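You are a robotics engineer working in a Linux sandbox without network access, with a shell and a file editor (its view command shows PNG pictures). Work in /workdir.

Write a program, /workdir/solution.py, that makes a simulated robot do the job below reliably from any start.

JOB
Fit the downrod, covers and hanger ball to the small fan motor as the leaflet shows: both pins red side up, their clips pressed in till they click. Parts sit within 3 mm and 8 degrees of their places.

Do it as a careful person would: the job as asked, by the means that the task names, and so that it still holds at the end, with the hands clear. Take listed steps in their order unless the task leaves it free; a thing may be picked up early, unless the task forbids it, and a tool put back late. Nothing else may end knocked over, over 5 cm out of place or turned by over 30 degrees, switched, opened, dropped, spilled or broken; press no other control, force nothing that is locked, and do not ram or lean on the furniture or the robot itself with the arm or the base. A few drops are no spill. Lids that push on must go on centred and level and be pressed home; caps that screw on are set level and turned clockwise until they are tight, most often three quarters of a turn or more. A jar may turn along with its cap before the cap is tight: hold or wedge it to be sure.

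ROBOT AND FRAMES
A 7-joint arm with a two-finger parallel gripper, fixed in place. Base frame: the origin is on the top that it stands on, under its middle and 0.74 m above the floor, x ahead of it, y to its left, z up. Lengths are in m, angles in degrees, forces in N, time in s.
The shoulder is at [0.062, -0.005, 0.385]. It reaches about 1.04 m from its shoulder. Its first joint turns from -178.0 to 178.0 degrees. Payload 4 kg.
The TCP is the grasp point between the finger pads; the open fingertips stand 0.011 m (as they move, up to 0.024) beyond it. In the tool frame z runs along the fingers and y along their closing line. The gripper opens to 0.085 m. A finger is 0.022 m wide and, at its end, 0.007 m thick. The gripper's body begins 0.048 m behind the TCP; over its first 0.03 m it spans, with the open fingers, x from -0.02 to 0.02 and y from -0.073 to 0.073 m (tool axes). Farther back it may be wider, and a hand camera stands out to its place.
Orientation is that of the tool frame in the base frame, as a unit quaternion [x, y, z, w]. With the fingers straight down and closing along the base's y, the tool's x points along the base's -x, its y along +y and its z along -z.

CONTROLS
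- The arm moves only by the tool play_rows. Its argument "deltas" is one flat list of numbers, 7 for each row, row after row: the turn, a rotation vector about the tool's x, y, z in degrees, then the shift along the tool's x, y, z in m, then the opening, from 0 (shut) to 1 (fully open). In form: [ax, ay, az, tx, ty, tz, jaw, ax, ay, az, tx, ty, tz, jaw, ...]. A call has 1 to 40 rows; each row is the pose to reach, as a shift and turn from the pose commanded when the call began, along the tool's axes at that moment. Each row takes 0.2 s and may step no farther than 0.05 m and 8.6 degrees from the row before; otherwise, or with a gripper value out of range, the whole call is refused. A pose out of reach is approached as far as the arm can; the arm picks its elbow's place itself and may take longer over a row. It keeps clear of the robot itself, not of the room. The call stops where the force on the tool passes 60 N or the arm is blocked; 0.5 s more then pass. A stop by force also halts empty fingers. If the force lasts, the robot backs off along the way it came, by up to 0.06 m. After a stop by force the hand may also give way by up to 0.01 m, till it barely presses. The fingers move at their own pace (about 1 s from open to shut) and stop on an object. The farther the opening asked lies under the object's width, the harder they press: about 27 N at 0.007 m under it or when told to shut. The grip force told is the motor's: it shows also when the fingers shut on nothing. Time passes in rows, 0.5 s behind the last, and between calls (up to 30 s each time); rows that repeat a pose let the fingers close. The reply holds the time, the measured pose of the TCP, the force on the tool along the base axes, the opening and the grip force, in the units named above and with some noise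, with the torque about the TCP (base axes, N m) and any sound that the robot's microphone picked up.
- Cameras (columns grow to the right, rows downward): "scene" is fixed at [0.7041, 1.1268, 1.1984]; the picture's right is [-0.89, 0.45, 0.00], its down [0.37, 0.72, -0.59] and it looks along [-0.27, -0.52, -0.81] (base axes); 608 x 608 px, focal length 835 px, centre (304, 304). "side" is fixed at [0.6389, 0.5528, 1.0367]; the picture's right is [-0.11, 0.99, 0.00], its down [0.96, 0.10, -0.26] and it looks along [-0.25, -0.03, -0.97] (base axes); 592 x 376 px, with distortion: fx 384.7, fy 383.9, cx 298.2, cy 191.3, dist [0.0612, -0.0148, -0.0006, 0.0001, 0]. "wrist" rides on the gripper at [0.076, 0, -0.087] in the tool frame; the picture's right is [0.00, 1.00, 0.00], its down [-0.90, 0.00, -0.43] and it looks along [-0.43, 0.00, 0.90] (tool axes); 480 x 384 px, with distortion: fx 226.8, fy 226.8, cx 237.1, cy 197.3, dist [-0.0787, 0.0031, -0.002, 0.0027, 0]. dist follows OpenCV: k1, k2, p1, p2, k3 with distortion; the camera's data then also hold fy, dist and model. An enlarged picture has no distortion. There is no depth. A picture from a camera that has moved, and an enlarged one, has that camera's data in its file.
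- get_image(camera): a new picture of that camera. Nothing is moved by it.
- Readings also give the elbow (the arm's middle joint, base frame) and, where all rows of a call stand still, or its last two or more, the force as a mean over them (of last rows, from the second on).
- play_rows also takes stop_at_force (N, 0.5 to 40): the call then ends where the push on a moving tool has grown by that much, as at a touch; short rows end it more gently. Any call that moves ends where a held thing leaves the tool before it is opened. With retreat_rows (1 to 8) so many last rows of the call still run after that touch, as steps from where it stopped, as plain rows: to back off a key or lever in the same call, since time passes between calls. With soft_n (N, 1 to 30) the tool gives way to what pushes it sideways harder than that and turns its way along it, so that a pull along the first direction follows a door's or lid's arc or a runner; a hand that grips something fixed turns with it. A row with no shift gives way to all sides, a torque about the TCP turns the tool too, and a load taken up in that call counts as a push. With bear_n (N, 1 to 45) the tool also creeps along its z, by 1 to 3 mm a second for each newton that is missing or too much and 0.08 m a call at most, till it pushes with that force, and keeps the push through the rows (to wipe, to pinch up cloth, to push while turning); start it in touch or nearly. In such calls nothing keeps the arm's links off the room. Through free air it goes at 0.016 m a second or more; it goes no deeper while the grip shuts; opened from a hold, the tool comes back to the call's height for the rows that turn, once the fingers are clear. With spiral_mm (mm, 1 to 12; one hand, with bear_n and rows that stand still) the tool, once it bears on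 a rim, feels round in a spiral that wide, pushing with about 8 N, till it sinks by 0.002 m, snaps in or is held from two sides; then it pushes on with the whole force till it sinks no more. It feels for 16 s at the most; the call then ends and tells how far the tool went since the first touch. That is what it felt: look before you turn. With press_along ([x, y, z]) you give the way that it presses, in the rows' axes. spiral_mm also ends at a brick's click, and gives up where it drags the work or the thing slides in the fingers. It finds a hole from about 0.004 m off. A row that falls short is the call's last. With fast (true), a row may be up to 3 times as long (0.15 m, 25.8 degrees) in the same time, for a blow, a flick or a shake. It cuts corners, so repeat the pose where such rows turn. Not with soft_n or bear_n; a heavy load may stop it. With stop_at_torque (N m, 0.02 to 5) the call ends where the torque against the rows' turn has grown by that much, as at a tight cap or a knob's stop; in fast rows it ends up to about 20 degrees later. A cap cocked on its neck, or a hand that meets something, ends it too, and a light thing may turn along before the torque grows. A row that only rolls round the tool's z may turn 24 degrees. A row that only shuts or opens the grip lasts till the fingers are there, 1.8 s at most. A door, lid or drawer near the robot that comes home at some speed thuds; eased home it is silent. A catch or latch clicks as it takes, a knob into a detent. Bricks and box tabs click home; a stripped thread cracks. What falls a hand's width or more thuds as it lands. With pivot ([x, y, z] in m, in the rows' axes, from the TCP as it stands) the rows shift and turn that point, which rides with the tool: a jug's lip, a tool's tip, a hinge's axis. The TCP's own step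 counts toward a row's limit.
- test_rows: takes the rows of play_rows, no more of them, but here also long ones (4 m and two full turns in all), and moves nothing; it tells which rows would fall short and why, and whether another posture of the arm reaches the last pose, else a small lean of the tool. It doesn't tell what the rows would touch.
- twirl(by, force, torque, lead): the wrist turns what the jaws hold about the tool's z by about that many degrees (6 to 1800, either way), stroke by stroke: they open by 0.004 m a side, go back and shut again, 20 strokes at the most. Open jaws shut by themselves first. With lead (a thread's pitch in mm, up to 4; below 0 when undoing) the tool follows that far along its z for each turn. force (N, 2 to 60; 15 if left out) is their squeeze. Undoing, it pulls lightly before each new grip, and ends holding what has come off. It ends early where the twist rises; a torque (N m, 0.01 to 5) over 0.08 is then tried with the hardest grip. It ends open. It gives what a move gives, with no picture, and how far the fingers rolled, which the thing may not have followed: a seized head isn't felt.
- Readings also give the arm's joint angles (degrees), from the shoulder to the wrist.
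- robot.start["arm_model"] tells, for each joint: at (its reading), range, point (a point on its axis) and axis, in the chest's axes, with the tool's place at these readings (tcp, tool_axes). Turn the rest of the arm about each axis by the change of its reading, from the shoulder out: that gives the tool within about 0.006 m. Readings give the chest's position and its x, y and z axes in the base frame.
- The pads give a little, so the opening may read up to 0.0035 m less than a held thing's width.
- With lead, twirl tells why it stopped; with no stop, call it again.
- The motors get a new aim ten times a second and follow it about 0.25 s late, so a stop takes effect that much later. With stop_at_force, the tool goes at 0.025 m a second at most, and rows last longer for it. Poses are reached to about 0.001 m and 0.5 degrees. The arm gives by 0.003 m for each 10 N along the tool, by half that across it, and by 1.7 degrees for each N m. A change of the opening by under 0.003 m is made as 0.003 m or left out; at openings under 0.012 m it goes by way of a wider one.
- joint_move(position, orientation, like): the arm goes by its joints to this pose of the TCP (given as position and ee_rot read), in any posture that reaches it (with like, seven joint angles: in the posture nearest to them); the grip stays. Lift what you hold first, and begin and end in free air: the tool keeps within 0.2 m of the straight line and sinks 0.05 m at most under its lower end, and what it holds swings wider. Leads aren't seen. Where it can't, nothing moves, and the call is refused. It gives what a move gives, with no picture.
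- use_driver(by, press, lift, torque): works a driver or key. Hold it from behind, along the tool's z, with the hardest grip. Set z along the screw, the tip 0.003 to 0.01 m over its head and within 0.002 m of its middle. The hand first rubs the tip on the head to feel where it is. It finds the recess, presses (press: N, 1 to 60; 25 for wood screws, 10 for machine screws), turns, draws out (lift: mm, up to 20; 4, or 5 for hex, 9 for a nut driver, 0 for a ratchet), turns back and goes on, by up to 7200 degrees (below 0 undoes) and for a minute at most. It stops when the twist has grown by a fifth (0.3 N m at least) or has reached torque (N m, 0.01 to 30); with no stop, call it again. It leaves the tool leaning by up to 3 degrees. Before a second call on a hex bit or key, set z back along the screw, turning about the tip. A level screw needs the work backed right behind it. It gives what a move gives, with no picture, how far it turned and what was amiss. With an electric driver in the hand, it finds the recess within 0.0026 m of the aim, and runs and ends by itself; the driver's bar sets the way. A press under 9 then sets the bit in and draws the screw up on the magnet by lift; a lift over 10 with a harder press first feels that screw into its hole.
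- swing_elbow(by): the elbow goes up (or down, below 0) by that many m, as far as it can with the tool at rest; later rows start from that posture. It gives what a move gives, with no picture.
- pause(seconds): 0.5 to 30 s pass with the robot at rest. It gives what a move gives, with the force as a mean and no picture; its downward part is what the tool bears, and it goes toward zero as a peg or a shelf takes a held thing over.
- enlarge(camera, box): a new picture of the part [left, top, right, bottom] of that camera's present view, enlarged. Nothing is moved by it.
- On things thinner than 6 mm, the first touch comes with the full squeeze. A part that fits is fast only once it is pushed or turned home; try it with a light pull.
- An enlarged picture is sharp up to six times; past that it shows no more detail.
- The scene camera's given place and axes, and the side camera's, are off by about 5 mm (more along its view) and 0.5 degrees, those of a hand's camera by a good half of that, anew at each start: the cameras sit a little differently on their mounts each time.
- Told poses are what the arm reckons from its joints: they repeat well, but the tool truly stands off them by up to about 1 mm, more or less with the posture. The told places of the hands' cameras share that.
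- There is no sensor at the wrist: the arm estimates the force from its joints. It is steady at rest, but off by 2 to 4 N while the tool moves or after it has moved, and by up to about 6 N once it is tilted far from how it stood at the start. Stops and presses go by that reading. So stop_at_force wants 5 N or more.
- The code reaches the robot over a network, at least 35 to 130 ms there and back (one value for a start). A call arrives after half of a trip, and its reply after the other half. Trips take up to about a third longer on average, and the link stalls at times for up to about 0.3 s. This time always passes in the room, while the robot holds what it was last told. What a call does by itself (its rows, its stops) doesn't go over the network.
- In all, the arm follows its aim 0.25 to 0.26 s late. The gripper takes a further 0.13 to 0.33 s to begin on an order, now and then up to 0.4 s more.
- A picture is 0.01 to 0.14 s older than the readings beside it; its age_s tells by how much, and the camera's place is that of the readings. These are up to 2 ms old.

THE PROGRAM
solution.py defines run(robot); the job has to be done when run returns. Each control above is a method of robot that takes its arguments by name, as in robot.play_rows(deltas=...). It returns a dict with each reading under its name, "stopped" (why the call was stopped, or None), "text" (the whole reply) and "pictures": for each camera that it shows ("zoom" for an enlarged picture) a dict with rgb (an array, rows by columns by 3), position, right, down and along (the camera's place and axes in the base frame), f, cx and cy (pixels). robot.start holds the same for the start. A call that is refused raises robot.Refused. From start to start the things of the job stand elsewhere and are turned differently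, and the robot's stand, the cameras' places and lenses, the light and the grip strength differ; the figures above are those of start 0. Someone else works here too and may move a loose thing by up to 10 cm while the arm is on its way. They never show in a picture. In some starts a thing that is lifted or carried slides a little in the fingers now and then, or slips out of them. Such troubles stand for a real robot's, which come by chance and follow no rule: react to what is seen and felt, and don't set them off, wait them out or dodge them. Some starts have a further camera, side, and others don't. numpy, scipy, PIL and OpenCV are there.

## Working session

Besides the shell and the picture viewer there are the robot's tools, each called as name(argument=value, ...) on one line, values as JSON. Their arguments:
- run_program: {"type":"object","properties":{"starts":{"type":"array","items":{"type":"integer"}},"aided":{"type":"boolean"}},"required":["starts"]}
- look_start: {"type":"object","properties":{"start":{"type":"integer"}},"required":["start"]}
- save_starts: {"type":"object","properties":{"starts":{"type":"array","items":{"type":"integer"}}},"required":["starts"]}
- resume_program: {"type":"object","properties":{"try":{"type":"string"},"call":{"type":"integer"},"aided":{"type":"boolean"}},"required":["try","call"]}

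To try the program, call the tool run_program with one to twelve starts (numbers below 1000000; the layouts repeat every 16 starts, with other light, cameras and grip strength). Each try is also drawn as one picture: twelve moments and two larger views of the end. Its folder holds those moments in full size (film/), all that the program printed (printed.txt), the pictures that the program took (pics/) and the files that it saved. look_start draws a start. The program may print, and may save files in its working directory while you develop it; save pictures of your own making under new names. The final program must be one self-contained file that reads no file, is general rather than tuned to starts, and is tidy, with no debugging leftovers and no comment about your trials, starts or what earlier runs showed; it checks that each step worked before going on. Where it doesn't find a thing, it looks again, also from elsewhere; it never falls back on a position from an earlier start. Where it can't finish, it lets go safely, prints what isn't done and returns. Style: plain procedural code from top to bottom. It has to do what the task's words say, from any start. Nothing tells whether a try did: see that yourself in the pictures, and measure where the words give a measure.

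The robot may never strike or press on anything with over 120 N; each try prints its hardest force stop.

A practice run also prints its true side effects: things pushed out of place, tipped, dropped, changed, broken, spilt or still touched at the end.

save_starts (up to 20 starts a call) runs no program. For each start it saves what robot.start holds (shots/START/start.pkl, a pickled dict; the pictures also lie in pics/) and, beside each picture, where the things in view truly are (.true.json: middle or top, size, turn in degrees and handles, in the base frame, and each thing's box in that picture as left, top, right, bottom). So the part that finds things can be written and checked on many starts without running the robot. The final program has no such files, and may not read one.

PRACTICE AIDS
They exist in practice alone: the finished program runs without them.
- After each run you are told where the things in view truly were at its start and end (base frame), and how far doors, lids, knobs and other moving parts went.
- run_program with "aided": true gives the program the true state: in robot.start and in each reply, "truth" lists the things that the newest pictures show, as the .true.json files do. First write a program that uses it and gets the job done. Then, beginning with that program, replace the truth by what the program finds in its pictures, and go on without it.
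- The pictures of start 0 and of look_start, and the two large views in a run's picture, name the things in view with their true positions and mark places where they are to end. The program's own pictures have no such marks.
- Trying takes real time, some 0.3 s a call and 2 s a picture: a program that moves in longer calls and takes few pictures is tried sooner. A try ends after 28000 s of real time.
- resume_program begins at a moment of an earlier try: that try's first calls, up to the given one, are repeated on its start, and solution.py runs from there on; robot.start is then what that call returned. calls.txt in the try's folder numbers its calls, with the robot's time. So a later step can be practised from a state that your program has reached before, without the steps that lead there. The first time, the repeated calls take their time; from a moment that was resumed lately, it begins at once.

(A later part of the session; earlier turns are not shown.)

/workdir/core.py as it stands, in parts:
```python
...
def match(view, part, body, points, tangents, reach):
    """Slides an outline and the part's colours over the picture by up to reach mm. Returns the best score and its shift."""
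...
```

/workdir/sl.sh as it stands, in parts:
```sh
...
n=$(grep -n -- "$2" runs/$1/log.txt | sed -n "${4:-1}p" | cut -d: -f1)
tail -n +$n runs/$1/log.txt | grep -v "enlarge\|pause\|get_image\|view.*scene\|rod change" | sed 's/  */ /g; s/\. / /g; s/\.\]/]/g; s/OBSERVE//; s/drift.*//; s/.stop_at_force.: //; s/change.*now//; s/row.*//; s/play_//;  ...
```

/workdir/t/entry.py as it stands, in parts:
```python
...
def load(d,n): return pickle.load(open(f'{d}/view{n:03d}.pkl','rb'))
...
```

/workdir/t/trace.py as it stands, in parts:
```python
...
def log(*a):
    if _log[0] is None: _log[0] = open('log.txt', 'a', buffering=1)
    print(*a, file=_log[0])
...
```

```bash
cd /workdir && cat > t/seq.py <<'E'
# true rod / cover / lower pin over time:  python3 -m t.seq RUN [first view]
import pickle,sys,re,numpy as np
d='runs/'+sys.argv[1]; first=int(sys.argv[2]) if len(sys.argv)>2 else 0
phase={}; cur=''
for l in open(d+'/log.txt'):
    if l.startswith('>>'): cur=l[3:].strip()[:22]
    m=re.match(r'\s+view (\d+) wrist',l)
    if m: phase[int(m[1])]=cur
last=None
for n in sorted(phase):
    if n<first: continue
    dd=pickle.load(open(f'{d}/view{n:03d}.pkl','rb')); K=np.linalg.inv(dd['things']['board'][0]); o=[]
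    for t in dd['truth'] or []:
        c=K[:3,:3]@(1000*np.array(t['centre']))+K[:3,3]
        if np.hypot(*c[:2])<30 and c[2]>50 and 'board' not in t['name']:
            o.append('%s(%.0f,%.0f,%.0f)y%.0f t%d'%(t['name'].split()[-1][:4],*c,t['yaw'],t['tilt']))
    s=' '.join(o)
    if s!=last: print(n,phase[n],s)
    last=s
E
python3 -m t.seq 037_start273 120 | cut -c1-260
```

```text
121 pick cover down(-1,-0,167)y0 t0 pin(-1,-0,107)y0 t0 moto(-1,-0,66)y0 t0
125 bring_in cover down(-1,-0,167)y0 t0 cove(0,-1,311)y-163 t0 pin(-1,-0,107)y0 t0 moto(-1,-0,66)y0 t0
129 bring_in cover down(-1,-0,167)y0 t0 cove(0,-0,294)y-163 t0 pin(-1,-0,107)y0 t0 moto(-1,-0,66)y0 t0
131 bring_in cover down(-1,-0,167)y0 t0 cove(0,1,289)y-163 t0 pin(-1,-0,107)y0 t0 moto(-1,-0,66)y0 t0
133 slide_home cover down(-1,-0,167)y0 t0 cove(-1,1,127)y-164 t0 pin(-1,-0,107)y0 t0 moto(-1,-0,66)y0 t0
139 let_go cover down(-1,-0,167)y0 t0 cove(-1,1,126)y-164 t0 pin(-1,-0,107)y0 t0 moto(-1,-0,66)y0 t0
147 bring_in ring down(-1,-0,167)y0 t0 cove(-1,1,126)y-164 t0 ring(-1,2,268)y-113 t0 pin(-1,-0,107)y0 t0 moto(-1,-0,66)y0 t0
151 bring_in ring down(-1,-0,167)y0 t0 cove(-1,1,126)y-164 t0 ring(-1,1,252)y-113 t0 pin(-1,-0,107)y0 t0 moto(-1,-0,66)y0 t0
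153 bring_in ring down(-1,-0,167)y0 t0 cove(-1,1,126)y-164 t0 ring(1,3,184)y-113 t0 pin(-1,-0,107)y0 t0 moto(-1,-0,66)y0 t0
155 slide_home ring down(0,3,167)y-1 t3 cove(0,3,126)y-166 t0 ring(1,4,149)y-113 t0 pin(-1,-0,107)y-1 t3 moto(-1,-0,66)y0 t0
167 bring_in canopy down(0,3,167)y-1 t3 cove(0,3,126)y-166 t0 ring(1,4,149)y-113 t0 cano(0,3,289)y135 t0 pin(-1,-0,107)y-1 t3 moto(-1,-0,66)y0 t0
171 bring_in canopy down(0,3,167)y-1 t3 cove(0,3,126)y-166 t0 ring(1,4,149)y-113 t0 cano(0,3,274)y135 t0 pin(-1,-0,107)y-1 t3 moto(-1,-0,66)y0 t0
173 bring_in canopy down(0,3,167)y-1 t3 cove(0,3,126)y-166 t0 ring(1,4,149)y-113 t0 cano(0,3,204)y135 t0 pin(-1,-0,107)y-1 t3 moto(-1,-0,66)y0 t0
175 slide_home canopy down(0,2,167)y-1 t3 cove(0,3,126)y-166 t0 ring(1,4,149)y-113 t0 cano(0,3,181)y135 t1 pin(-1,-0,107)y-1 t3 moto(-1,-0,66)y0 t0
177 let_go canopy down(0,2,167)y-1 t3 cove(0,3,126)y-165 t0 ring(1,4,149)y-113 t0 cano(0,3,181)y135 t0 pin(-1,-0,107)y-1 t3 moto(-1,-0,66)y0 t0
189 bring_in ball down(0,2,167)y-1 t3 cove(0,3,126)y-165 t0 ring(1,4,149)y-113 t0 cano(0,3,181)y135 t0 ball(1,5,292)y-1 t0 pin(-1,-0,107)y-1 t3 moto(-1,-0,66)y0 t0
191 bring_in ball down(0,2,167)y-1 t3 cove(0,3,126)y-165 t0 ring(1,4,149)y-113 t0 cano(0,3,181)y135 t0 ball(1,5,281)y-1 t0 pin(-1,-0,107)y-1 t3 moto(-1,-0,66)y0 t0
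193 bring_in ball down(0,2,167)y-1 t3 cove(0,3,126)y-165 t0 ring(1,4,149)y-113 t0 cano(0,3,181)y135 t0 ball(1,5,275)y0 t0 pin(-1,-0,107)y-1 t3 moto(-1,-0,66)y0 t0
195 slide_home ball down(0,2,167)y-1 t3 cove(0,3,126)y-165 t0 ring(1,3,149)y-113 t0 cano(0,3,181)y135 t0 ball(2,5,232)y-1 t0 pin(-1,-0,107)y0 t7 moto(-1,-0,66)y0 t0
197 slide_home ball down(0,2,167)y-1 t3 cove(0,3,126)y-165 t0 ring(1,3,149)y-113 t0 cano(0,3,181)y135 t0 ball(2,5,236)y-1 t0 pin(-1,-0,107)y0 t9 moto(-1,-0,66)y0 t0
199 slide_home ball down(0,2,167)y-1 t3 cove(0,3,126)y-165 t0 ring(1,3,149)y-113 t0 cano(0,3,181)y135 t0 ball(2,4,221)y-1 t1 pin(-1,-0,107)y0 t16 moto(-1,-0,66)y0 t0
201 let_go ball down(0,2,167)y-1 t2 cove(0,3,126)y-165 t0 ring(1,3,149)y-113 t0 cano(0,3,181)y135 t0 ball(1,4,220)y-1 t2 pin(-1,-0,107)y0 t17 moto(-1,-0,66)y0 t0
233 push_through upper pin down(-1,2,167)y-1 t2 pin(28,4,227)y-1 t1 cove(0,2,126)y-165 t0 ring(1,3,149)y-113 t0 cano(0,2,181)y135 t0 ball(-1,3,220)y0 t2 pin(0,-0,107)y0 t17 moto(-1,-0,66)y0 t0
237 push_through upper pin down(-1,2,167)y-1 t2 pin(7,4,227)y-1 t2 cove(0,2,126)y-165 t0 ring(1,3,149)y-113 t0 cano(0,2,181)y135 t0 ball(-1,3,220)y0 t2 pin(0,-0,107)y0 t18 moto(-1,-0,66)y0 t0
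239 push_through upper pin down(-1,2,167)y-1 t2 pin(7,4,227)y-1 t2 cove(0,2,126)y-165 t0 ring(1,3,149)y-113 t0 cano(0,2,181)y135 t0 ball(-1,4,220)y0 t2 pin(0,-0,107)y0 t18 moto(-1,-0,66)y0 t0
241 push_through upper pin down(-1,2,167)y-1 t2 pin(-2,4,227)y-1 t2 cove(0,2,126)y-165 t0 ring(1,3,149)y-113 t0 cano(0,2,181)y135 t0 ball(-2,4,220)y-1 t2 pin(-1,-0,107)y0 t18 moto(-1,-0,66)y0 t0
245 let_go upper pin down(-1,1,167)y-1 t1 pin(-1,3,227)y0 t2 cove(0,2,126)y-165 t0 ring(1,3,149)y-113 t0 cano(0,2,181)y135 t0 ball(-1,3,220)y-1 t1 pin(-1,-0,107)y0 t18 moto(-1,-0,66)y0 t0
262 bring_in upper clip down(-1,1,167)y-1 t1 pin(-1,3,227)y0 t2 cove(0,2,126)y-165 t0 ring(1,3,149)y-113 t0 cano(0,2,181)y135 t0 ball(-1,3,220)y-1 t1 pin(-1,-0,107)y0 t18 clip(-21,6,263)y0 t1 moto(-1,-0,66)y0 t0
264 bring_in upper clip down(-1,1,167)y-1 t1 pin(-1,3,227)y0 t2 cove(0,2,126)y-165 t0 ring(1,3,149)y-113 t0 cano(0,2,181)y135 t0 ball(-1,3,220)y-1 t1 pin(-1,-0,107)y0 t18 clip(-21,6,259)y0 t1 moto(-1,-0,66)y0 t0
266 bring_in upper clip down(-1,1,167)y-1 t1 pin(-1,3,227)y0 t2 cove(0,2,126)y-165 t0 ring(1,3,149)y-113 t0 cano(0,2,181)y135 t0 ball(-1,3,220)y-1 t1 pin(-1,-0,107)y0 t18 clip(-21,6,256)y0 t1 moto(-1,-0,66)y0 t0
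268 find_hole upper clip down(-1,1,167)y-1 t1 pin(-1,3,227)y-1 t1 cove(0,2,126)y-165 t0 ring(1,3,149)y-113 t0 cano(0,2,181)y135 t0 ball(-1,2,220)y-1 t1 pin(-1,-0,107)y0 t18 clip(-21,6,242)y0 t2 moto(-1,-0,66)y0 t0
270 press_down upper clip  down(-1,1,167)y-1 t1 pin(-1,2,227)y-1 t1 cove(-1,2,126)y-165 t0 ring(0,2,149)y-113 t0 cano(0,2,181)y135 t0 ball(-1,2,220)y-1 t1 pin(-1,-0,107)y0 t19 clip(-21,5,237)y0 t1 moto(-1,-0,66)y0 t0
272 inspect_clip upper cli down(-1,-0,167)y-1 t0 pin(-1,-0,227)y-1 t0 cove(-1,1,126)y-165 t0 ring(0,2,149)y-113 t0 cano(0,1,181)y135 t0 ball(-1,-0,220)y-1 t0 pin(-1,-0,107)y0 t20 clip(-21,4,237)y0 t0 moto(-1,-0,66)y0 t0
```

```bash
cd /workdir && n=$(grep -n ">> slide_home cover" runs/037_start273/log.txt | head -1 | cut -d: -f1); tail -n +$n runs/037_start273/log.txt | grep -v "enlarge\|pause\|view.*scene" | sed 's/  */ /g; s/\. / /g; s/\.\]/]/g; s/OBSERVE//; s/.stop_at_force.: //; s/play_//; s/view \([0-9]*\) wrist/v\1/; s/\[ /[/g; s/ \]/]/g' | cut -c1-170 | head -100
```

```text
>> slide_home cover
 #301  {7.0} t 473.2 [-1 7.1 222.6] [-89.4 -42.2 -179.9] F [0.2 0.7 0.7] w 35.0 
 #302  {7.0} t 480.4 [-1.2 7.5 178.5] [-89.4 -42.2 -179.9] F [-2.1 -0.7 1.2] w 35.0 STOP row 33: the force on the tool changed b 
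 v133
 ok ['cover', 'rod'] ['motor'] 0.68 [[0.68, 0.19], [0.71, 0.97]] drift [-1.1 0.2 0.4] [-0.2 -0.2 -0.2]
 cover change [-0.4 2.4 -5.5] [0 0.2 0.8] now [-0.2 1.2 84.4] [0.6 -0.3 0.1] misfit [2.6 2.1 0.9]
 rod change [-0 0.1 0] [-1 0.3 0] now [0.1 -0.7 90.8] [0.3 -0 -0.8] misfit [-0.2 0.3 1.1]
 v135
LIKELIEST cover of 36 q 0.74 colour 0.97 [-0.1 0.2 -1] [-0 0.1 -0] cpu 3
SLID? cover True
 v137
 ok ['cover', 'rod'] ['motor'] 0.71 [[0.72, 0.19], [0.7, 0.97]] drift [-1.1 0.1 0.5] [-0.1 -0.2 -0.2]
 cover change [-0.1 -0.3 0.6] [-0 0.1 -0.2] now [-0.1 1 83.9] [0.6 -0.2 -0.2] misfit [2.2 1.9 0.6]
 rod change [0 -0 -0] [-0 0 0.1] now [0.1 -0.8 90.7] [0.2 0 -0.7] misfit [-0.3 0.3 1]
>> let_go cover
 #310  t 488.7 [-1.2 7.5 178.7] [-88.9 -42.2 -179.9] F [-1.4 0.5 1.9] w 55.9 
 #311  t 491.1 [-1.2 7.6 228.4] [-89.1 -42.2 -179.8] F [-1.3 -0.2 1.6] w 55.9 
 v139
 ok ['cover', 'rod'] ['motor'] 0.73 [[0.64, 0.44], [0.81, 1.0]] drift [-0.1 0.5 -0.1] [-0.1 -0.2 -0.1]
 cover change [-0.5 -0.4 0.4] [0 0.1 0.1] now [-0.6 0.6 82.1] [0.6 -0.1 -0.1] misfit [0.5 1.3 0.1]
 rod change [-0.2 0.2 -0.1] [-0.4 0.1 0.6] now [-0.1 -0.6 90.6] [-0.2 0.1 -0.2] misfit [-0.4 0.3 0.4]
DONE cover [0.5 1.3 0.1] [-0.6 0.6 82.1] [0.6 -0.1 -0.1]
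==== checkpoint cover call 314
PLAN ring cpu 6 ('[5.1 2.9 23.2] [-150 -44 180]', 'w 58 cost 0', 'direct short 0 roll 0')
>> pick ring
 #315  t 500.3 [-1.2 7.4 228.9] [-88.9 -42.2 -179.9] F [-1.9 0.1 1.8] w 76.0 
 #316  t 502.6 [-0.6 8.6 310.2] [-88.8 -42.1 -179.9] F [-0.3 0.1 1.6] w 76.0 
 #317 joint t 504.5 [-154.4 -171.9 309.8] [-150.2 -44.1 -179.6] F [0.8 0.9 0.3] w 76.0 [-35 37 0 90 40 78 -132]
 #318  t 507.1 [-154 -171.5 76.6] [-150.2 -44.3 -179.5] F [0.8 1.9 1.7] w 76.0 
 v141
 ok ['ring'] [] 0.93 [[0.93, 0.65], [0.92, 0.76]] drift [-0.3 -0 -0.1] [0 0 0]
 ring change [0.5 -1.2 0.2] [-0 0 -0.3] now [-160.4 -173.9 9.4] [-149.8 -0.1 0.1] 
 #322  {8} t 511.2 [-156.2 -170.6 47.1] [-149.9 -44.3 180] F [0.2 1 1] w 76.0 
 v143
 ok ['ring'] [] 0.91 [[0.91, 0.65], [0.92, 0.76]] drift [-0.3 0.2 -0.2] [0 0 0]
 ring change [-0.2 0.1 -0.1] [-0 0 -0] now [-160.1 -173.8 9.3] [-149.8 -0.1 0.1] 
 #326  {8} t 515.2 [-155.5 -170.9 32.8] [-150.3 -44.1 -179.4] F [0.3 2.6 1.1] w 76.0 
 #327  t 517.3 [-155.5 -170.8 32.9] [-150.3 -44.1 -179.4] F [0.2 2.6 1.4] w 58.1 
>> lift ring
 #328  {20} t 519.1 [-155.1 -171 46.4] [-150.2 -44.1 -179.4] F [1 3 1.1] w 58.1 
 #329  t 521.2 [-155.2 -171.3 77.9] [-150.2 -44.1 -179.4] F [0.3 1.6 0.8] w 58.1 
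 #330  {10} t 526.0 [-71 -139.3 77.6] [-150.3 -44.1 -179.4] F [1.4 2.1 1.1] w 58.1 
 v145
 ok ['ring'] [] 0.90 [[0.88, 0.65], [0.91, 0.69]] drift [-0.3 0.2 -0.1] [0 0 0]
 ring change [0.1 -0 0] [0 -0.1 -0.3] now [-75.8 -142.5 54.3] [-149.9 -0.2 0.2] 
>> bring_in ring
LOW ring [188, 347, 347, 287] cpu 5
 #334  t 541.8 [-6.9 1.6 286.8] [0.4 -44.3 -179.6] F [-0.8 -0.4 -0.8] w 58.1 
 v147
 ok ['rod'] [] 0.90 [[0.91, 0.94], [0.9, 0.46]] drift [0 0.1 -0.1] [-0.1 -0.2 -0.1]
 rod change [0.4 0.5 0] [-0 -0 0] now [0.3 -0 90.6] [-0.2 0.1 -0.2] misfit [-0.4 0.9 0.4]
 v149
 ok ['ring', 'cover', 'rod'] [] 0.91 [[0.92, 0.65], [0.88, 0.16]] drift [-0.5 0.8 -0] [-0.2 -0.3 -0.1]
 ring change [0 -0 -0.2] [-0 0.1 0] now [-0.7 1.2 263.4] [0.7 0 -0.2] misfit [120.1 1 0.1]
 cover change [0.5 0.3 -0.8] [0 0 0] now [0.3 1.5 81.2] [0.6 -0 -0.1] misfit [-0.6 1.4 0.3]
 rod change [-0 0 0.2] [-0.4 -0.1 0.4] now [0.3 -0 90.8] [-0.5 -0.1 0.2] misfit [-0.2 0.3 0.2]
 #340  {8} t 546.3 [-6.1 0.8 271.2] [0.4 -44.2 -179.7] F [-1.3 -0.7 -1.4] w 58.1 
 v151
 ok ['ring', 'cover', 'rod'] [] 0.92 [[0.91, 0.65], [0.92, 0.15]] drift [-0.6 1.1 -0.3] [-0.2 -0.3 -0.2]
 ring change [0 -0 -0.1] [-0 0 -0] now [0.1 0.5 247.7] [0.7 -0 -0.3] misfit [105.1 1.9 0.2]
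 cover change [0.5 0.6 -0.6] [-0 0 -0] now [0.8 2.1 80.6] [0.6 0 -0.1] misfit [-1.3 2.1 0.3]
 rod change [-0 -0 0.1] [0.4 0 0] now [0.2 -0 90.9] [-0.2 -0 0.3] misfit [-0.1 0.3 0.4]
 #344  {8} t 554.3 [-4.5 2.8 202.6] [-0 -43.9 -179.2] F [-0.8 0.7 0.7] w 58.1 
 v153
 ok ['ring', 'cover', 'rod'] [] 0.89 [[0.89, 0.49], [0.85, 0.15]] drift [0.3 1.1 0.6] [-0.2 -0.2 -0.1]
 ring change [-0 -0.1 0.1] [-0 0.2 -0.3] now [2.4 2.4 179] [0.6 0.4 -0.1] misfit [37.4 0.9 0.6]
 cover change [0.5 0.7 -1] [0 1 0] now [1.3 2.8 79.6] [0.6 1 -0.1] misfit [-2.4 3.2 0.7]
 rod change [-0.2 -0.1 0.2] [0.6 0.4 -0.1] now [0 -0.1 91] [0.4 0.4 0.2] misfit [0 0.3 1]
 #348  {8} t 558.0 [-3.8 3 194.7] [0.1 -43.2 -179.2] F [-0.5 1.8 -0.3] w 58.1 
>> slide_home ring
 #349  {7.0} t 562.8 [-4.6 3.4 168.2] [0.2 -43.4 -179.5] F [-1.3 1.4 0.1] w 58.1 STOP row 20: the force on the tool changed b 
 v155
 ok ['ring', 'cover', 'rod'] [] 0.93 [[0.92, 0.19], [0.96, 0.12]] drift [-0.8 0.8 0.8] [-0.2 -0.1 -0.2]
 ring change [0 0 -0.5] [-0 -0.2 0.9] now [1.9 3.2 143] [0.6 0.4 0.7] misfit [0.3 1 0.8]
 cover change [-0.3 -0.4 1.2] [-0 -0.9 0] now [1.1 2.4 80.8] [0.6 0.1 -0.1] misfit [-1.2 2.8 1.5]
 rod change [0.1 0.1 -0.1] [-0.7 0.3 -1.6] now [0.1 0 91] [-0.2 0.6 -1.4] misfit [-0 0.4 1.6]
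>> let_go ring
 #353  t 566.6 [-4.5 3.3 168.1] [0.2 -43.4 -179.5] F [-0.9 1.5 -0.7] w 76.8 
 #354  t 569.0 [-4.3 2.9 217.9] [0.2 -43.4 -179.5] F [-0 1.3 -1.4] w 76.8 
 v157
 ok ['ring', 'cover', 'rod'] [] 0.89 [[0.85, 0.27], [0.92, 0.51]] drift [-1.1 0.4 0.6] [-0.3 -0.1 -0.2]
 ring change [-0.1 0 -0.2] [0 -0.6 -0.6] now [1.8 3.2 142.8] [0.6 -0.2 0.1] misfit [0 1.1 0.1]
 cover change [-0 0.3 0] [-0 -0.2 0.2] now [1 2.7 80.8] [0.6 -0.1 0.1] misfit [-1.2 3.1 1.7]
 rod change [0.1 0 0] [-0.1 -0.2 -0.1] now [0.2 0 91] [-0.3 0.4 -1.5] misfit [0 0.3 1.6]
DONE ring [0 1.1 0.1] [1.8 3.2 142.8] [0.6 -0.2 0.1]
==== checkpoint ring call 357
PLAN canopy cpu 6 ('[43.4 -43.4 61.9] [-135 0 164]', 'w 4 cost 0', 'direct short 0 roll 0')
>> pick canopy
 #358  t 579.6 [-4.4 2.2 253.1] [0.2 -43.4 -179.5] F [0.1 0.1 0.8] w 76.8 
 #359  t 581.7 [-4 2.5 287.8] [0.2 -43.4 -179.5] F [-2.2 2.1 0.6] w 76.8 
 #360  t 583.3 [-4.1 2.4 288] [0.2 -43.4 -179.5] F [-2.1 2 0.5] w 20.5 
 #361  t 586.6 [-4 2.5 339.5] [0.2 -43.4 -179.5] F [-1 -0.1 -0.3] w 20.5 
 #362 joint t 591.2 [-127 -246.5 345.6] [-84.3 -39.5 -176.2] F [-1.1 0.7 1.6] w 20.5 [-77 19 -30 114 67 29 -87]
 #363 joint t 595.3 [-182.4 -18.3 339.7] [-135 0.2 164] F [2.9 1 -0.8] w 20.5 [-50 17 0 101 1 78 -85]
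 #364  t 597.9 [-182.7 -18.4 113.1] [-135 0.1 164] F [0.7 2.3 0.8] w 20.5 
 v159
 ok ['canopy'] [] 0.95 [[0.98, 0.72], [0.91, 0.71]] drift [-0.6 0.1 0.2] [-0 -0.1 0]
 canopy change [0.7 -0.9 0.3] [0 -0.1 -0.1] now [-235.8 34 8.8] [-134.8 0 -0] 
 #368  {8} t 601.9 [-190 -12.4 85.5] [-134.9 -0.2 164] F [-0.1 1.2 -0.1] w 20.5 
 v161
```

```bash
cd /workdir && cat src/c_vision.py
```

```text
# ---------------------------------------------------------------- fitting outlines to pictures

def doubt(body, spread, axes=np.eye(4)):
    """Takes the body's pose as known but for this spread along and about the axes, which are given in its own frame."""
    R, p = axes[:3, :3], axes[:3, 3]
    motions = np.block([[R, np.radians(np.cross(p, R.T)).T], [np.zeros((3, 3)), R]]) * spread
    body.update(prior=body["T"].copy(), trust=inverse(motions @ motions.T))
    if body["shape"] and body["shape"].get("plain"):
        body["trust"][5, 5] += 100   # nothing shows how it is turned about its axis
    return body


def estimate(T, spread, shape=None, held=False):
    """A pose that fitting may improve. That of a held thing is given in the tool frame."""
    return doubt(dict(T=T.copy(), shape=shape, held=held), spread)


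def rely_on(body, slack):
    """Takes the last fit as what is known of the pose from now on, with some slack."""
    body.update(prior=body["T"].copy(), trust=inverse(body["scatter"] + np.diag(np.square(slack))))


def camera_pose(picture):
    T = shift(1000 * np.asarray(picture["position"]))
    axes = np.column_stack([picture["right"], picture["down"], picture["along"]])
    T[:3, :3] = Rotation.from_matrix(axes).as_matrix()
    return T


def make_view(picture, camera):
    """An undistorted picture with all that is needed to project into it."""
    f, cx, cy = picture["f"], picture["cx"] - 0.5, picture["cy"] - 0.5
    rgb = np.ascontiguousarray(picture["rgb"], np.uint8)
    if picture.get("dist") is not None:
        lens = np.array([[f, 0, cx], [0, picture.get("fy", f), cy], [0, 0, 1]])
        rgb = cv2.undistort(rgb, lens, np.asarray(picture["dist"], float), None,
                            np.array([[f, 0, cx], [0, f, cy], [0, 0, 1]]))
    soft = cv2.GaussianBlur(np.sqrt(rgb.astype(np.float32) + 8), (0, 0), 0.8)
    gx, gy = (cv2.Scharr(soft, -1, i, 1 - i) / 32 for i in (1, 0))
    told, drift = camera_pose(picture), rig["drift"].copy()
    drift[:3, 3] *= 1.5 / max(np.linalg.norm(drift[:3, 3]), 1.5)   # the arm's reckoning is never farther off
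    return dict(camera=camera, rgb=rgb, gx=gx, gy=gy, f=f, centre=np.array([cx, cy]), told=told,
                grain=max(0.03, 2.5 * float(np.percentile(np.linalg.norm(gx, axis=2), 40))),
                lens=rig["lens"][camera], drift=estimate(drift, [0.7] * 3 + [0.1] * 3), links=links(rig["joints"], 14),
                tool=told @ inverse(rig["mount"]) if camera == "wrist" else rig["tool"].copy(), width=rig["width"])


def true_tool(view):
    """Where the tool stood; the drift is what the arm's own reckoning is off by."""
    return view["tool"] @ view["drift"]["T"]


def eye_pose(view):
    return (true_tool(view) @ rig["mount"] if view["camera"] == "wrist" else view["told"]) @ view["lens"]["T"]


def project(view, points):
    local = carry(inverse(eye_pose(view)), points)
    return view["f"] * local[..., :2] / np.maximum(local[..., 2:], 1.0) + view["centre"]


def on_plane(view, pixels, height):
    """Where the rays through these pixels meet a level plane."""
    eye = eye_pose(view)
    flat = (np.asarray(pixels, float) - view["centre"]) / view["f"]
    rays = flat @ eye[:3, :2].T + eye[:3, 2]
    return eye[:3, 3] + rays * (height - eye[2, 3]) / np.minimum(rays[..., 2:], -1e-3)


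def in_picture(view, pixels, border=2):
    rows, columns = view["rgb"].shape[:2]
    return np.all((pixels >= border) & (pixels <= np.array([columns, rows]) - 1 - border), axis=-1)


def sample(image, pixels):
    """Bilinear samples at a two-dimensional array of pixels."""
    return cv2.remap(image, pixels.astype(np.float32), None, cv2.INTER_LINEAR)


def placed(body, view):
    return true_tool(view) @ body["T"] if body["held"] else body["T"]


def hidden(points, eye, shape, T):
    """Which points a shape standing at T hides from the eye."""
    back = inverse(T)
    points = carry(back, points)
    sight = carry(back, eye) - points
    rays = unit(sight)
    middle, radius = shape["bound"]
    nearest = np.sum((middle - points) * rays, axis=1)
    half = np.sqrt(np.maximum(radius ** 2 + nearest ** 2 - np.sum((middle - points) ** 2, axis=1), 0))
    first, last = np.maximum(nearest - half, 0.5), np.minimum(nearest + half, np.linalg.norm(sight, axis=1) - 25)
    meets = np.flatnonzero((half > 0) & (last > first))
    steps = first[meets, None] + (last - first)[meets, None] * np.linspace(0, 1, 70) ** 1.3
    covered = np.zeros(len(points), bool)
    covered[meets] = shape["solid"](points[meets, None] + steps[..., None] * rays[meets, None]).any(axis=1)
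    return covered


def in_sight(view, points, bodies):
    """The indices of the points that lie in the picture and that neither the robot nor these bodies hide."""
    eye = eye_pose(view)[:3, 3]
    seen = np.flatnonzero(in_picture(view, project(view, points)))
    if view["camera"] == "scene":
        off_ray = np.cross(unit(points[seen] - eye)[:, None], view["links"] - eye)
        nearer = np.linalg.norm(view["links"] - eye, axis=1) < np.linalg.norm(points[seen] - eye, axis=1)[:, None]
        seen = seen[~np.any(nearer & (np.linalg.norm(off_ray, axis=2) < 50), axis=1)]
        seen = seen[~hidden(points[seen], eye, STAND, np.eye(4))]
    hand = hand_shape(view["width"] if view["width"] > 3 else -2)   # nothing is made out through a mere slit
    for shape, pose in [(b["shape"], placed(b, view)) for b in bodies] + [(hand, true_tool(view))]:
        seen = seen[~hidden(points[seen], eye, shape, pose)]
    return seen


def outline(view, body, others=()):
    """Points and tangents, in the body's frame, of the edges that the view should show."""
    T = placed(body, view)
    points, tangents = edges_from(body["shape"], carry(inverse(T), eye_pose(view)[:3, 3]))
    seen = in_sight(view, carry(T, points), [body] + [other for other in others if other is not body])
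    return points[seen], tangents[seen]


def pixels_and_normals(view, body, points, tangents):
    T = placed(body, view)
    pixels = project(view, carry(T, points))
    along = unit(project(view, carry(T, points + 0.1 * tangents)) - pixels)
    return pixels, along[:, ::-1] * [1, -1]


def pixels_per_mm(view, body):
    return view["f"] / np.linalg.norm(carry(placed(body, view), body["shape"]["bound"][0]) - eye_pose(view)[:3, 3])


def sides(view, body):
    """How many pixels beside the outline its edges lie: a wire has two."""
    half = WIRE / 2 * pixels_per_mm(view, body)
    return (-half, half) if "wire" in body["shape"] else (0.0,)


def edge_strength(view, pixels, normals, offsets):
    """Contrast across the outline, at these offsets along each normal, in units of the picture's grain."""
    total = 0
    for aside in (-1.2, 0, 1.2):
        spots = (pixels + aside * normals[:, ::-1] * [-1, 1])[:, None] + offsets[:, None] * normals[:, None]
        total = total + sample(view["gx"], spots) * normals[:, :1, None] + sample(view["gy"], spots) * normals[:, 1:, None]
    return np.linalg.norm(total, axis=2) / (3 * view["grain"])


def nearest_edges(view, body, pixels, normals, reach):
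    """For each outline point the offset of the likeliest edge within reach, and how clear it is (0 to 1)."""
    offsets, halves = np.arange(-np.ceil(reach) - 1, np.ceil(reach) + 2), sides(view, body)
    strength = np.prod([edge_strength(view, pixels, normals, offsets + h) for h in halves], axis=0) ** (1 / len(halves))
    before, here, after = strength[:, :-2], strength[:, 1:-1], strength[:, 2:]
    clear = np.where((here >= before) & (here > after), here ** 2 / (here ** 2 + 2.5), 0)
    best = np.argmax(clear * here ** 0.3 * np.exp(-(offsets[1:-1] / reach) ** 2), axis=1)
    a, b, c, clear = (v[np.arange(len(best)), best] for v in (before, here, after, clear))
    return offsets[1:-1][best] + np.clip((c - a) / np.maximum(4 * b - 2 * a - 2 * c, 1e-6), -0.5, 0.5), clear


def support(view, body, others=(), reach=1.6):
    """The share of the body's outline in sight that lies on edges of the picture, and the share that is in sight."""
    points, tangents = outline(view, body, others)
    if len(points) < 12:
        return 0.0, 0.0
    offsets, clear = nearest_edges(view, body, *pixels_and_normals(view, body, points, tangents), reach)
    return float(np.mean(clear * (np.abs(offsets) <= reach))), min(1.0, len(points) / len(body["shape"]["lines"]))


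def edge_maps(view):
    """For twelve directions, how clearly an edge crosses each near every pixel."""
    if "maps" not in view:
        xx, xy, yy = (np.sum(view[a] * view[b], axis=2) for a, b in (("gx", "gx"), ("gx", "gy"), ("gy", "gy")))
        energy = xx + yy
        sharp = energy / (energy + 0.6 * cv2.dilate(energy, np.ones((3, 3))) + 5 * view["grain"] ** 2) / (energy + 1e-9)
        view["maps"] = []
        for a in np.arange(12) * np.pi / 12:
            c, s = float(np.cos(a)), float(np.sin(a))
            along = c * c * xx + 2 * c * s * xy + s * s * yy
            response = 1.6 * sharp * along * (along / (energy + 1e-9)) ** 4
            view["maps"].append(cv2.GaussianBlur(cv2.dilate(response, np.ones((2, 2))), (0, 0), 1.0))
    return view["maps"]


def colour_maps(view):
    """How well every pixel matches each of the parts' colours."""
    if "colours" not in view:
        r, g, b = np.moveaxis(cv2.GaussianBlur(view["rgb"].astype(np.float32) + 4, (0, 0), 0.8), -1, 0)

        def between(value, none, full):
            return np.clip((value - none) / (full - none), 0, 1)

        grey = between(g / b, 1.48, 1.34) * between(r / g, 0.8, 0.9) * between(r / g, 1.25, 1.15)
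        black = between(g, 150, 105) * between(g - r, 12, 6) * between(r - b, 40, 25)
        view["colours"] = dict(grey=grey, other=1 - grey, white=grey * between(g, 60, 110), black=black,
                               red=between(r / g, 1.25, 1.7) * between((g - b) / np.maximum(r - b, 1), 0.46, 0.34),
                               brass=between(g / b, 1.6, 2.1) * between(r / g, 0.95, 1.05))
    return view["colours"]


def patches(part, T, eye):
    """The colours and points by which a part standing at T is known from the eye."""
    sight = unit(carry(inverse(T), eye))
    return [(colour, carry(T, points)) for colour, points, facing in PAINT[part] if facing is None or sight @ facing > 0.3]


def slide(maps, pixels, reach):
    """The mean of each map at its pixel, for every shift of the pixels by up to reach."""
    side = 2 * reach + 1
    total = np.zeros((side, side), np.float32)
    for image, (u, v) in zip(maps, (np.floor(pixels + 1).astype(int) - reach).tolist()):
        window = image[max(v, 0):max(v + side, 0), max(u, 0):max(u + side, 0)]
        if window.size:
            total[max(-v, 0):max(-v, 0) + window.shape[0], max(-u, 0):max(-u, 0) + window.shape[1]] += window
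    return total / max(len(pixels), 1)


def shift_scores(view, body, pixels, normals, reach):
    """How well an outline lies on the edges when shifted by each step up to reach pixels."""
    maps = [edge_maps(view)[k] for k in np.round(np.arctan2(normals[:, 1], normals[:, 0]) / np.pi * 12).astype(int) % 12]
    return np.mean([slide(maps, pixels + half * normals, reach) for half in sides(view, body)], axis=0)


def best_shift(view, body, pixels, normals, reach):
    reach = int(np.ceil(reach))
    score = shift_scores(view, body, pixels, normals, reach)
    steps = np.arange(-reach, reach + 1) / reach
    row, column = np.unravel_index(np.argmax(score * (1 - 0.1 * (steps ** 2 + steps[:, None] ** 2))), score.shape)
    return np.array([column - reach, row - reach], float)


def solve(matches, unknowns, tolerance):
    """Moves the unknown poses so that the matched outline points fall on their edges."""
    where = {id(u): slice(6 * i, 6 * i + 6) for i, u in enumerate(unknowns)}
    for _ in range(3):
        errors = [inverse(u["prior"]) @ u["T"] for u in unknowns]
        H = block_diag(*[u["trust"] for u in unknowns])
        g = H @ np.concatenate([np.r_[E[:3, 3], turn_vector(E)] for E in errors])
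        for view, body, points, normals, targets, clear in matches:
            T = inverse(eye_pose(view)) @ placed(body, view)
            local = carry(T, points)
            flat = local[:, :2] / local[:, 2:]
            miss = np.sum((view["f"] * flat + view["centre"] - targets) * normals, axis=1)
            pull = view["f"] / local[:, 2:] * np.c_[normals, -np.sum(flat * normals, axis=1)]
            J = np.zeros((len(points), len(g)))
            to_tool = inverse(true_tool(view)) @ eye_pose(view)
            drifts = int(body["held"]) - int(view["camera"] == "wrist")
            for u, way, at in ((body, pull @ T[:3, :3], points), (view["lens"], -pull, local),
                               (view["drift"], drifts * pull @ to_tool[:3, :3].T, carry(to_tool, local))):
                if id(u) in where:
                    J[:, where[id(u)]] = np.c_[way, np.radians(np.cross(at, way))]
            noise = 0.3 ** 2 + (0.1 * pixels_per_mm(view, body)) ** 2
            weight = clear / (1 + (miss / tolerance) ** 2) ** 2 * 16 / (len(points) + 40) / noise
            H += J.T @ (J * weight[:, None])
            g += J.T @ (miss * weight)
        scatter = inverse(H)
        step = -scatter @ g
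        for u in unknowns:
            part = where[id(u)]
            u.update(T=u["T"] @ shift(step[part][:3]) @ turn(step[part][3:]), scatter=scatter[part, part])


def fit(pairs, unknowns, search=0.0, others=(), reaches=(9, 6, 4, 2.5, 2)):
    """Fits the unknowns to pairs of a view and a body, after a coarse search over so many mm.

    Returns each pair's support and share in sight."""
    for step, reach in enumerate(([None] if search else []) + list(reaches)):
        if step % 2 == 0 or search and step == 1:
            outlines = [(view, body, *outline(view, body, others)) for view, body in pairs]
        matches = []
        for view, body, points, tangents in outlines:
            if len(points) >= 12:
                pixels, normals = pixels_and_normals(view, body, points, tangents)
                if reach is None:
                    jump, clear = best_shift(view, body, pixels, normals, search * pixels_per_mm(view, body)), 0.5
                else:
                    offsets, clear = nearest_edges(view, body, pixels, normals, reach)
                    jump = offsets[:, None] * normals
                matches.append((view, body, points, normals, pixels + jump, clear))
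        solve(matches, unknowns, 0.7 * (reach or 1e3))
    return np.array([support(view, body, others) for view, body in pairs])
```

```bash
cd /workdir && cat > t/tips.py <<'E'
# max true rod tilt per part phase, and estimate walk of hosts
import pickle,sys,re,glob,numpy as np
for b in sys.argv[1:]:
  for d in sorted(glob.glob(f'runs/{b}_start*')):
    phase={}; cur='rod'; order=['rod','lower pin','lower clip','cover','ring','canopy','ball','upper pin','upper clip','end']
    for l in open(d+'/log.txt'):
        if l.startswith('DONE'): cur=order[order.index(cur)+1]
        m=re.match(r'\s+view (\d+) wrist',l)
        if m: phase[int(m[1])]=cur
    res={}; est={}
    for n in sorted(phase):
        if phase[n] in order[:3]: continue
        try: dd=pickle.load(open(f'{d}/view{n:03d}.pkl','rb'))
        except: continue
        tr={t['name']:t for t in dd['truth'] or []}
        if 'short downrod' in tr:
            r=res.setdefault(phase[n],[0,0,0]); r[0]=max(r[0],tr['short downrod']['tilt']); r[1]=tr['short downrod']['tilt']
            if phase[n] in('ring','canopy'):
                c=dd['things']['cover'][0]; ro=dd['things']['rod'][0]
                o=(np.linalg.inv(ro)@c@[0,0,70,1])[:3]-[0,0,61]
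                est[phase[n]]=max(est.get(phase[n],0),np.hypot(*o[:2]))
    print(d[5:].replace('_start',' '),' '.join('%s %d/%d'%(k,v[0],v[1]) for k,v in res.items()),'| est cover off rod',{k:round(float(v),1) for k,v in est.items()})
E
python3 -m t.tips 033 036 037
```

```text
033 236 cover 0/0 ring 0/0 canopy 0/0 ball 0/0 upper pin 1/0 upper clip 3/2 | est cover off rod {'ring': 1.1, 'canopy': 0.5}
033 237 cover 0/0 ring 0/0 canopy 0/0 ball 0/0 upper pin 4/3 | est cover off rod {'ring': 2.2, 'canopy': 1.5}
033 238 cover 0/0 ring 0/0 | est cover off rod {'ring': 0.3}
033 239 cover 1/0 ring 0/0 canopy 0/0 ball 0/0 upper pin 3/0 upper clip 0/0 | est cover off rod {'ring': 1.0, 'canopy': 1.6}
033 240 cover 0/0 ring 0/0 canopy 0/0 ball 0/0 upper pin 1/0 upper clip 0/0 | est cover off rod {'ring': 2.0, 'canopy': 1.1}
033 241 cover 0/0 ring 0/0 canopy 0/0 ball 0/0 upper pin 0/0 upper clip 1/0 | est cover off rod {'ring': 1.5, 'canopy': 1.8}
033 242 cover 0/0 ring 0/0 canopy 0/0 ball 0/0 upper pin 1/0 upper clip 0/0 | est cover off rod {'ring': 0.8, 'canopy': 0.6}
033 243 cover 0/0 ring 0/0 canopy 0/0 ball 0/0 upper pin 0/0 upper clip 1/0 | est cover off rod {'ring': 0.6, 'canopy': 0.6}
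033 244 cover 0/0 ring 0/0 canopy 0/0 ball 0/0 upper pin 2/0 upper clip 0/0 | est cover off rod {'ring': 1.9, 'canopy': 1.6}
033 245 cover 0/0 ring 0/0 canopy 0/0 ball 0/0 upper pin 1/0 upper clip 0/0 | est cover off rod {'ring': 3.9, 'canopy': 1.3}
033 246 cover 0/0 ring 0/0 canopy 0/0 ball 0/0 upper pin 3/0 upper clip 1/0 | est cover off rod {'ring': 1.6, 'canopy': 0.4}
033 247 cover 0/0 ring 0/0 canopy 0/0 ball 0/0 upper pin 5/0 upper clip 1/0 | est cover off rod {'ring': 1.5, 'canopy': 1.1}
036 252 cover 0/0 ring 0/0 canopy 0/0 ball 0/0 upper pin 0/0 upper clip 0/0 | est cover off rod {'ring': 0.9, 'canopy': 0.7}
036 253 cover 0/0 ring 3/2 canopy 2/2 ball 2/2 upper pin 2/1 upper clip 2/0 | est cover off rod {'ring': 3.3, 'canopy': 1.1}
036 254 cover 0/0 ring 1/1 canopy 1/1 ball 1/1 upper pin 1/0 upper clip 0/0 | est cover off rod {'ring': 3.2, 'canopy': 1.1}
036 255 cover 0/0 ring 0/0 canopy 0/0 ball 0/0 upper pin 1/0 upper clip 0/0 | est cover off rod {'ring': 1.2, 'canopy': 1.0}
036 256 cover 0/0 ring 0/0 canopy 0/0 ball 0/0 | est cover off rod {'ring': 2.3, 'canopy': 1.7}
036 257 cover 0/0 ring 0/0 canopy 0/0 ball 0/0 upper pin 0/0 upper clip 0/0 | est cover off rod {'ring': 1.0, 'canopy': 1.1}
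036 258 cover 0/0 ring 0/0 canopy 0/0 ball 0/0 upper pin 0/0 upper clip 0/0 | est cover off rod {'ring': 2.6, 'canopy': 1.2}
036 259 cover 0/0 ring 0/0 canopy 0/0 ball 0/0 upper pin 2/0 upper clip 0/0 | est cover off rod {'ring': 1.3, 'canopy': 0.7}
036 260 cover 0/0 ring 0/0 canopy 0/0 ball 0/0 upper pin 1/0 upper clip 0/0 | est cover off rod {'ring': 1.4, 'canopy': 0.8}
036 261 cover 0/0 ring 0/0 canopy 0/0 ball 1/0 upper pin 0/0 upper clip 1/0 | est cover off rod {'ring': 1.0, 'canopy': 1.1}
036 262 cover 0/0 ring 0/0 canopy 0/0 ball 0/0 upper pin 0/0 upper clip 0/0 | est cover off rod {'ring': 0.7, 'canopy': 0.7}
036 263 cover 0/0 ring 1/1 canopy 1/1 ball 1/1 upper pin 3/0 upper clip 0/0 | est cover off rod {'ring': 2.5, 'canopy': 0.9}
037 264 cover 0/0 ring 0/0 canopy 0/0 ball 0/0 upper pin 0/0 upper clip 0/0 | est cover off rod {'ring': 2.4, 'canopy': 1.9}
037 265 cover 0/0 ring 0/0 canopy 0/0 ball 0/0 upper pin 1/0 upper clip 0/0 | est cover off rod {'ring': 1.5, 'canopy': 1.5}
037 266 cover 0/0 ring 0/0 canopy 0/0 ball 0/0 upper pin 1/0 upper clip 0/0 | est cover off rod {'ring': 2.1, 'canopy': 1.9}
037 267 cover 0/0 ring 0/0 canopy 0/0 ball 0/0 upper pin 0/0 upper clip 0/0 | est cover off rod {'ring': 1.5, 'canopy': 0.8}
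037 268 cover 0/0 ring 0/0 canopy 0/0 ball 0/0 upper pin 0/0 upper clip 0/0 | est cover off rod {'ring': 0.5, 'canopy': 0.4}
037 269 cover 0/0 ring 0/0 canopy 0/0 ball 0/0 upper pin 1/0 upper clip 0/0 | est cover off rod {'ring': 1.8, 'canopy': 1.0}
037 270 cover 0/0 ring 0/0 canopy 0/0 ball 0/0 upper pin 0/0 upper clip 0/0 | est cover off rod {'ring': 0.9, 'canopy': 0.9}
037 271 cover 0/0 ring 0/0 canopy 0/0 ball 0/0 upper pin 0/0 upper clip 0/0 | est cover off rod {'ring': 1.9, 'canopy': 1.8}
037 272 cover 0/0 ring 0/0 canopy 0/0 ball 0/0 upper pin 0/0 upper clip 0/0 | est cover off rod {'ring': 0.9, 'canopy': 0.6}
037 273 cover 0/0 ring 3/3 canopy 3/3 ball 3/2 upper pin 2/1 upper clip 1/0 | est cover off rod {'ring': 3.8, 'canopy': 1.0}
037 274 cover 0/0 ring 0/0 canopy 0/0 ball 0/0 upper pin 0/0 upper clip 1/0 | est cover off rod {'ring': 1.3, 'canopy': 0.5}
037 275 cover 0/0 ring 0/0 canopy 0/0 ball 0/0 upper pin 0/0 upper clip 0/0 | est cover off rod {'ring': 1.2, 'canopy': 1.2}
```

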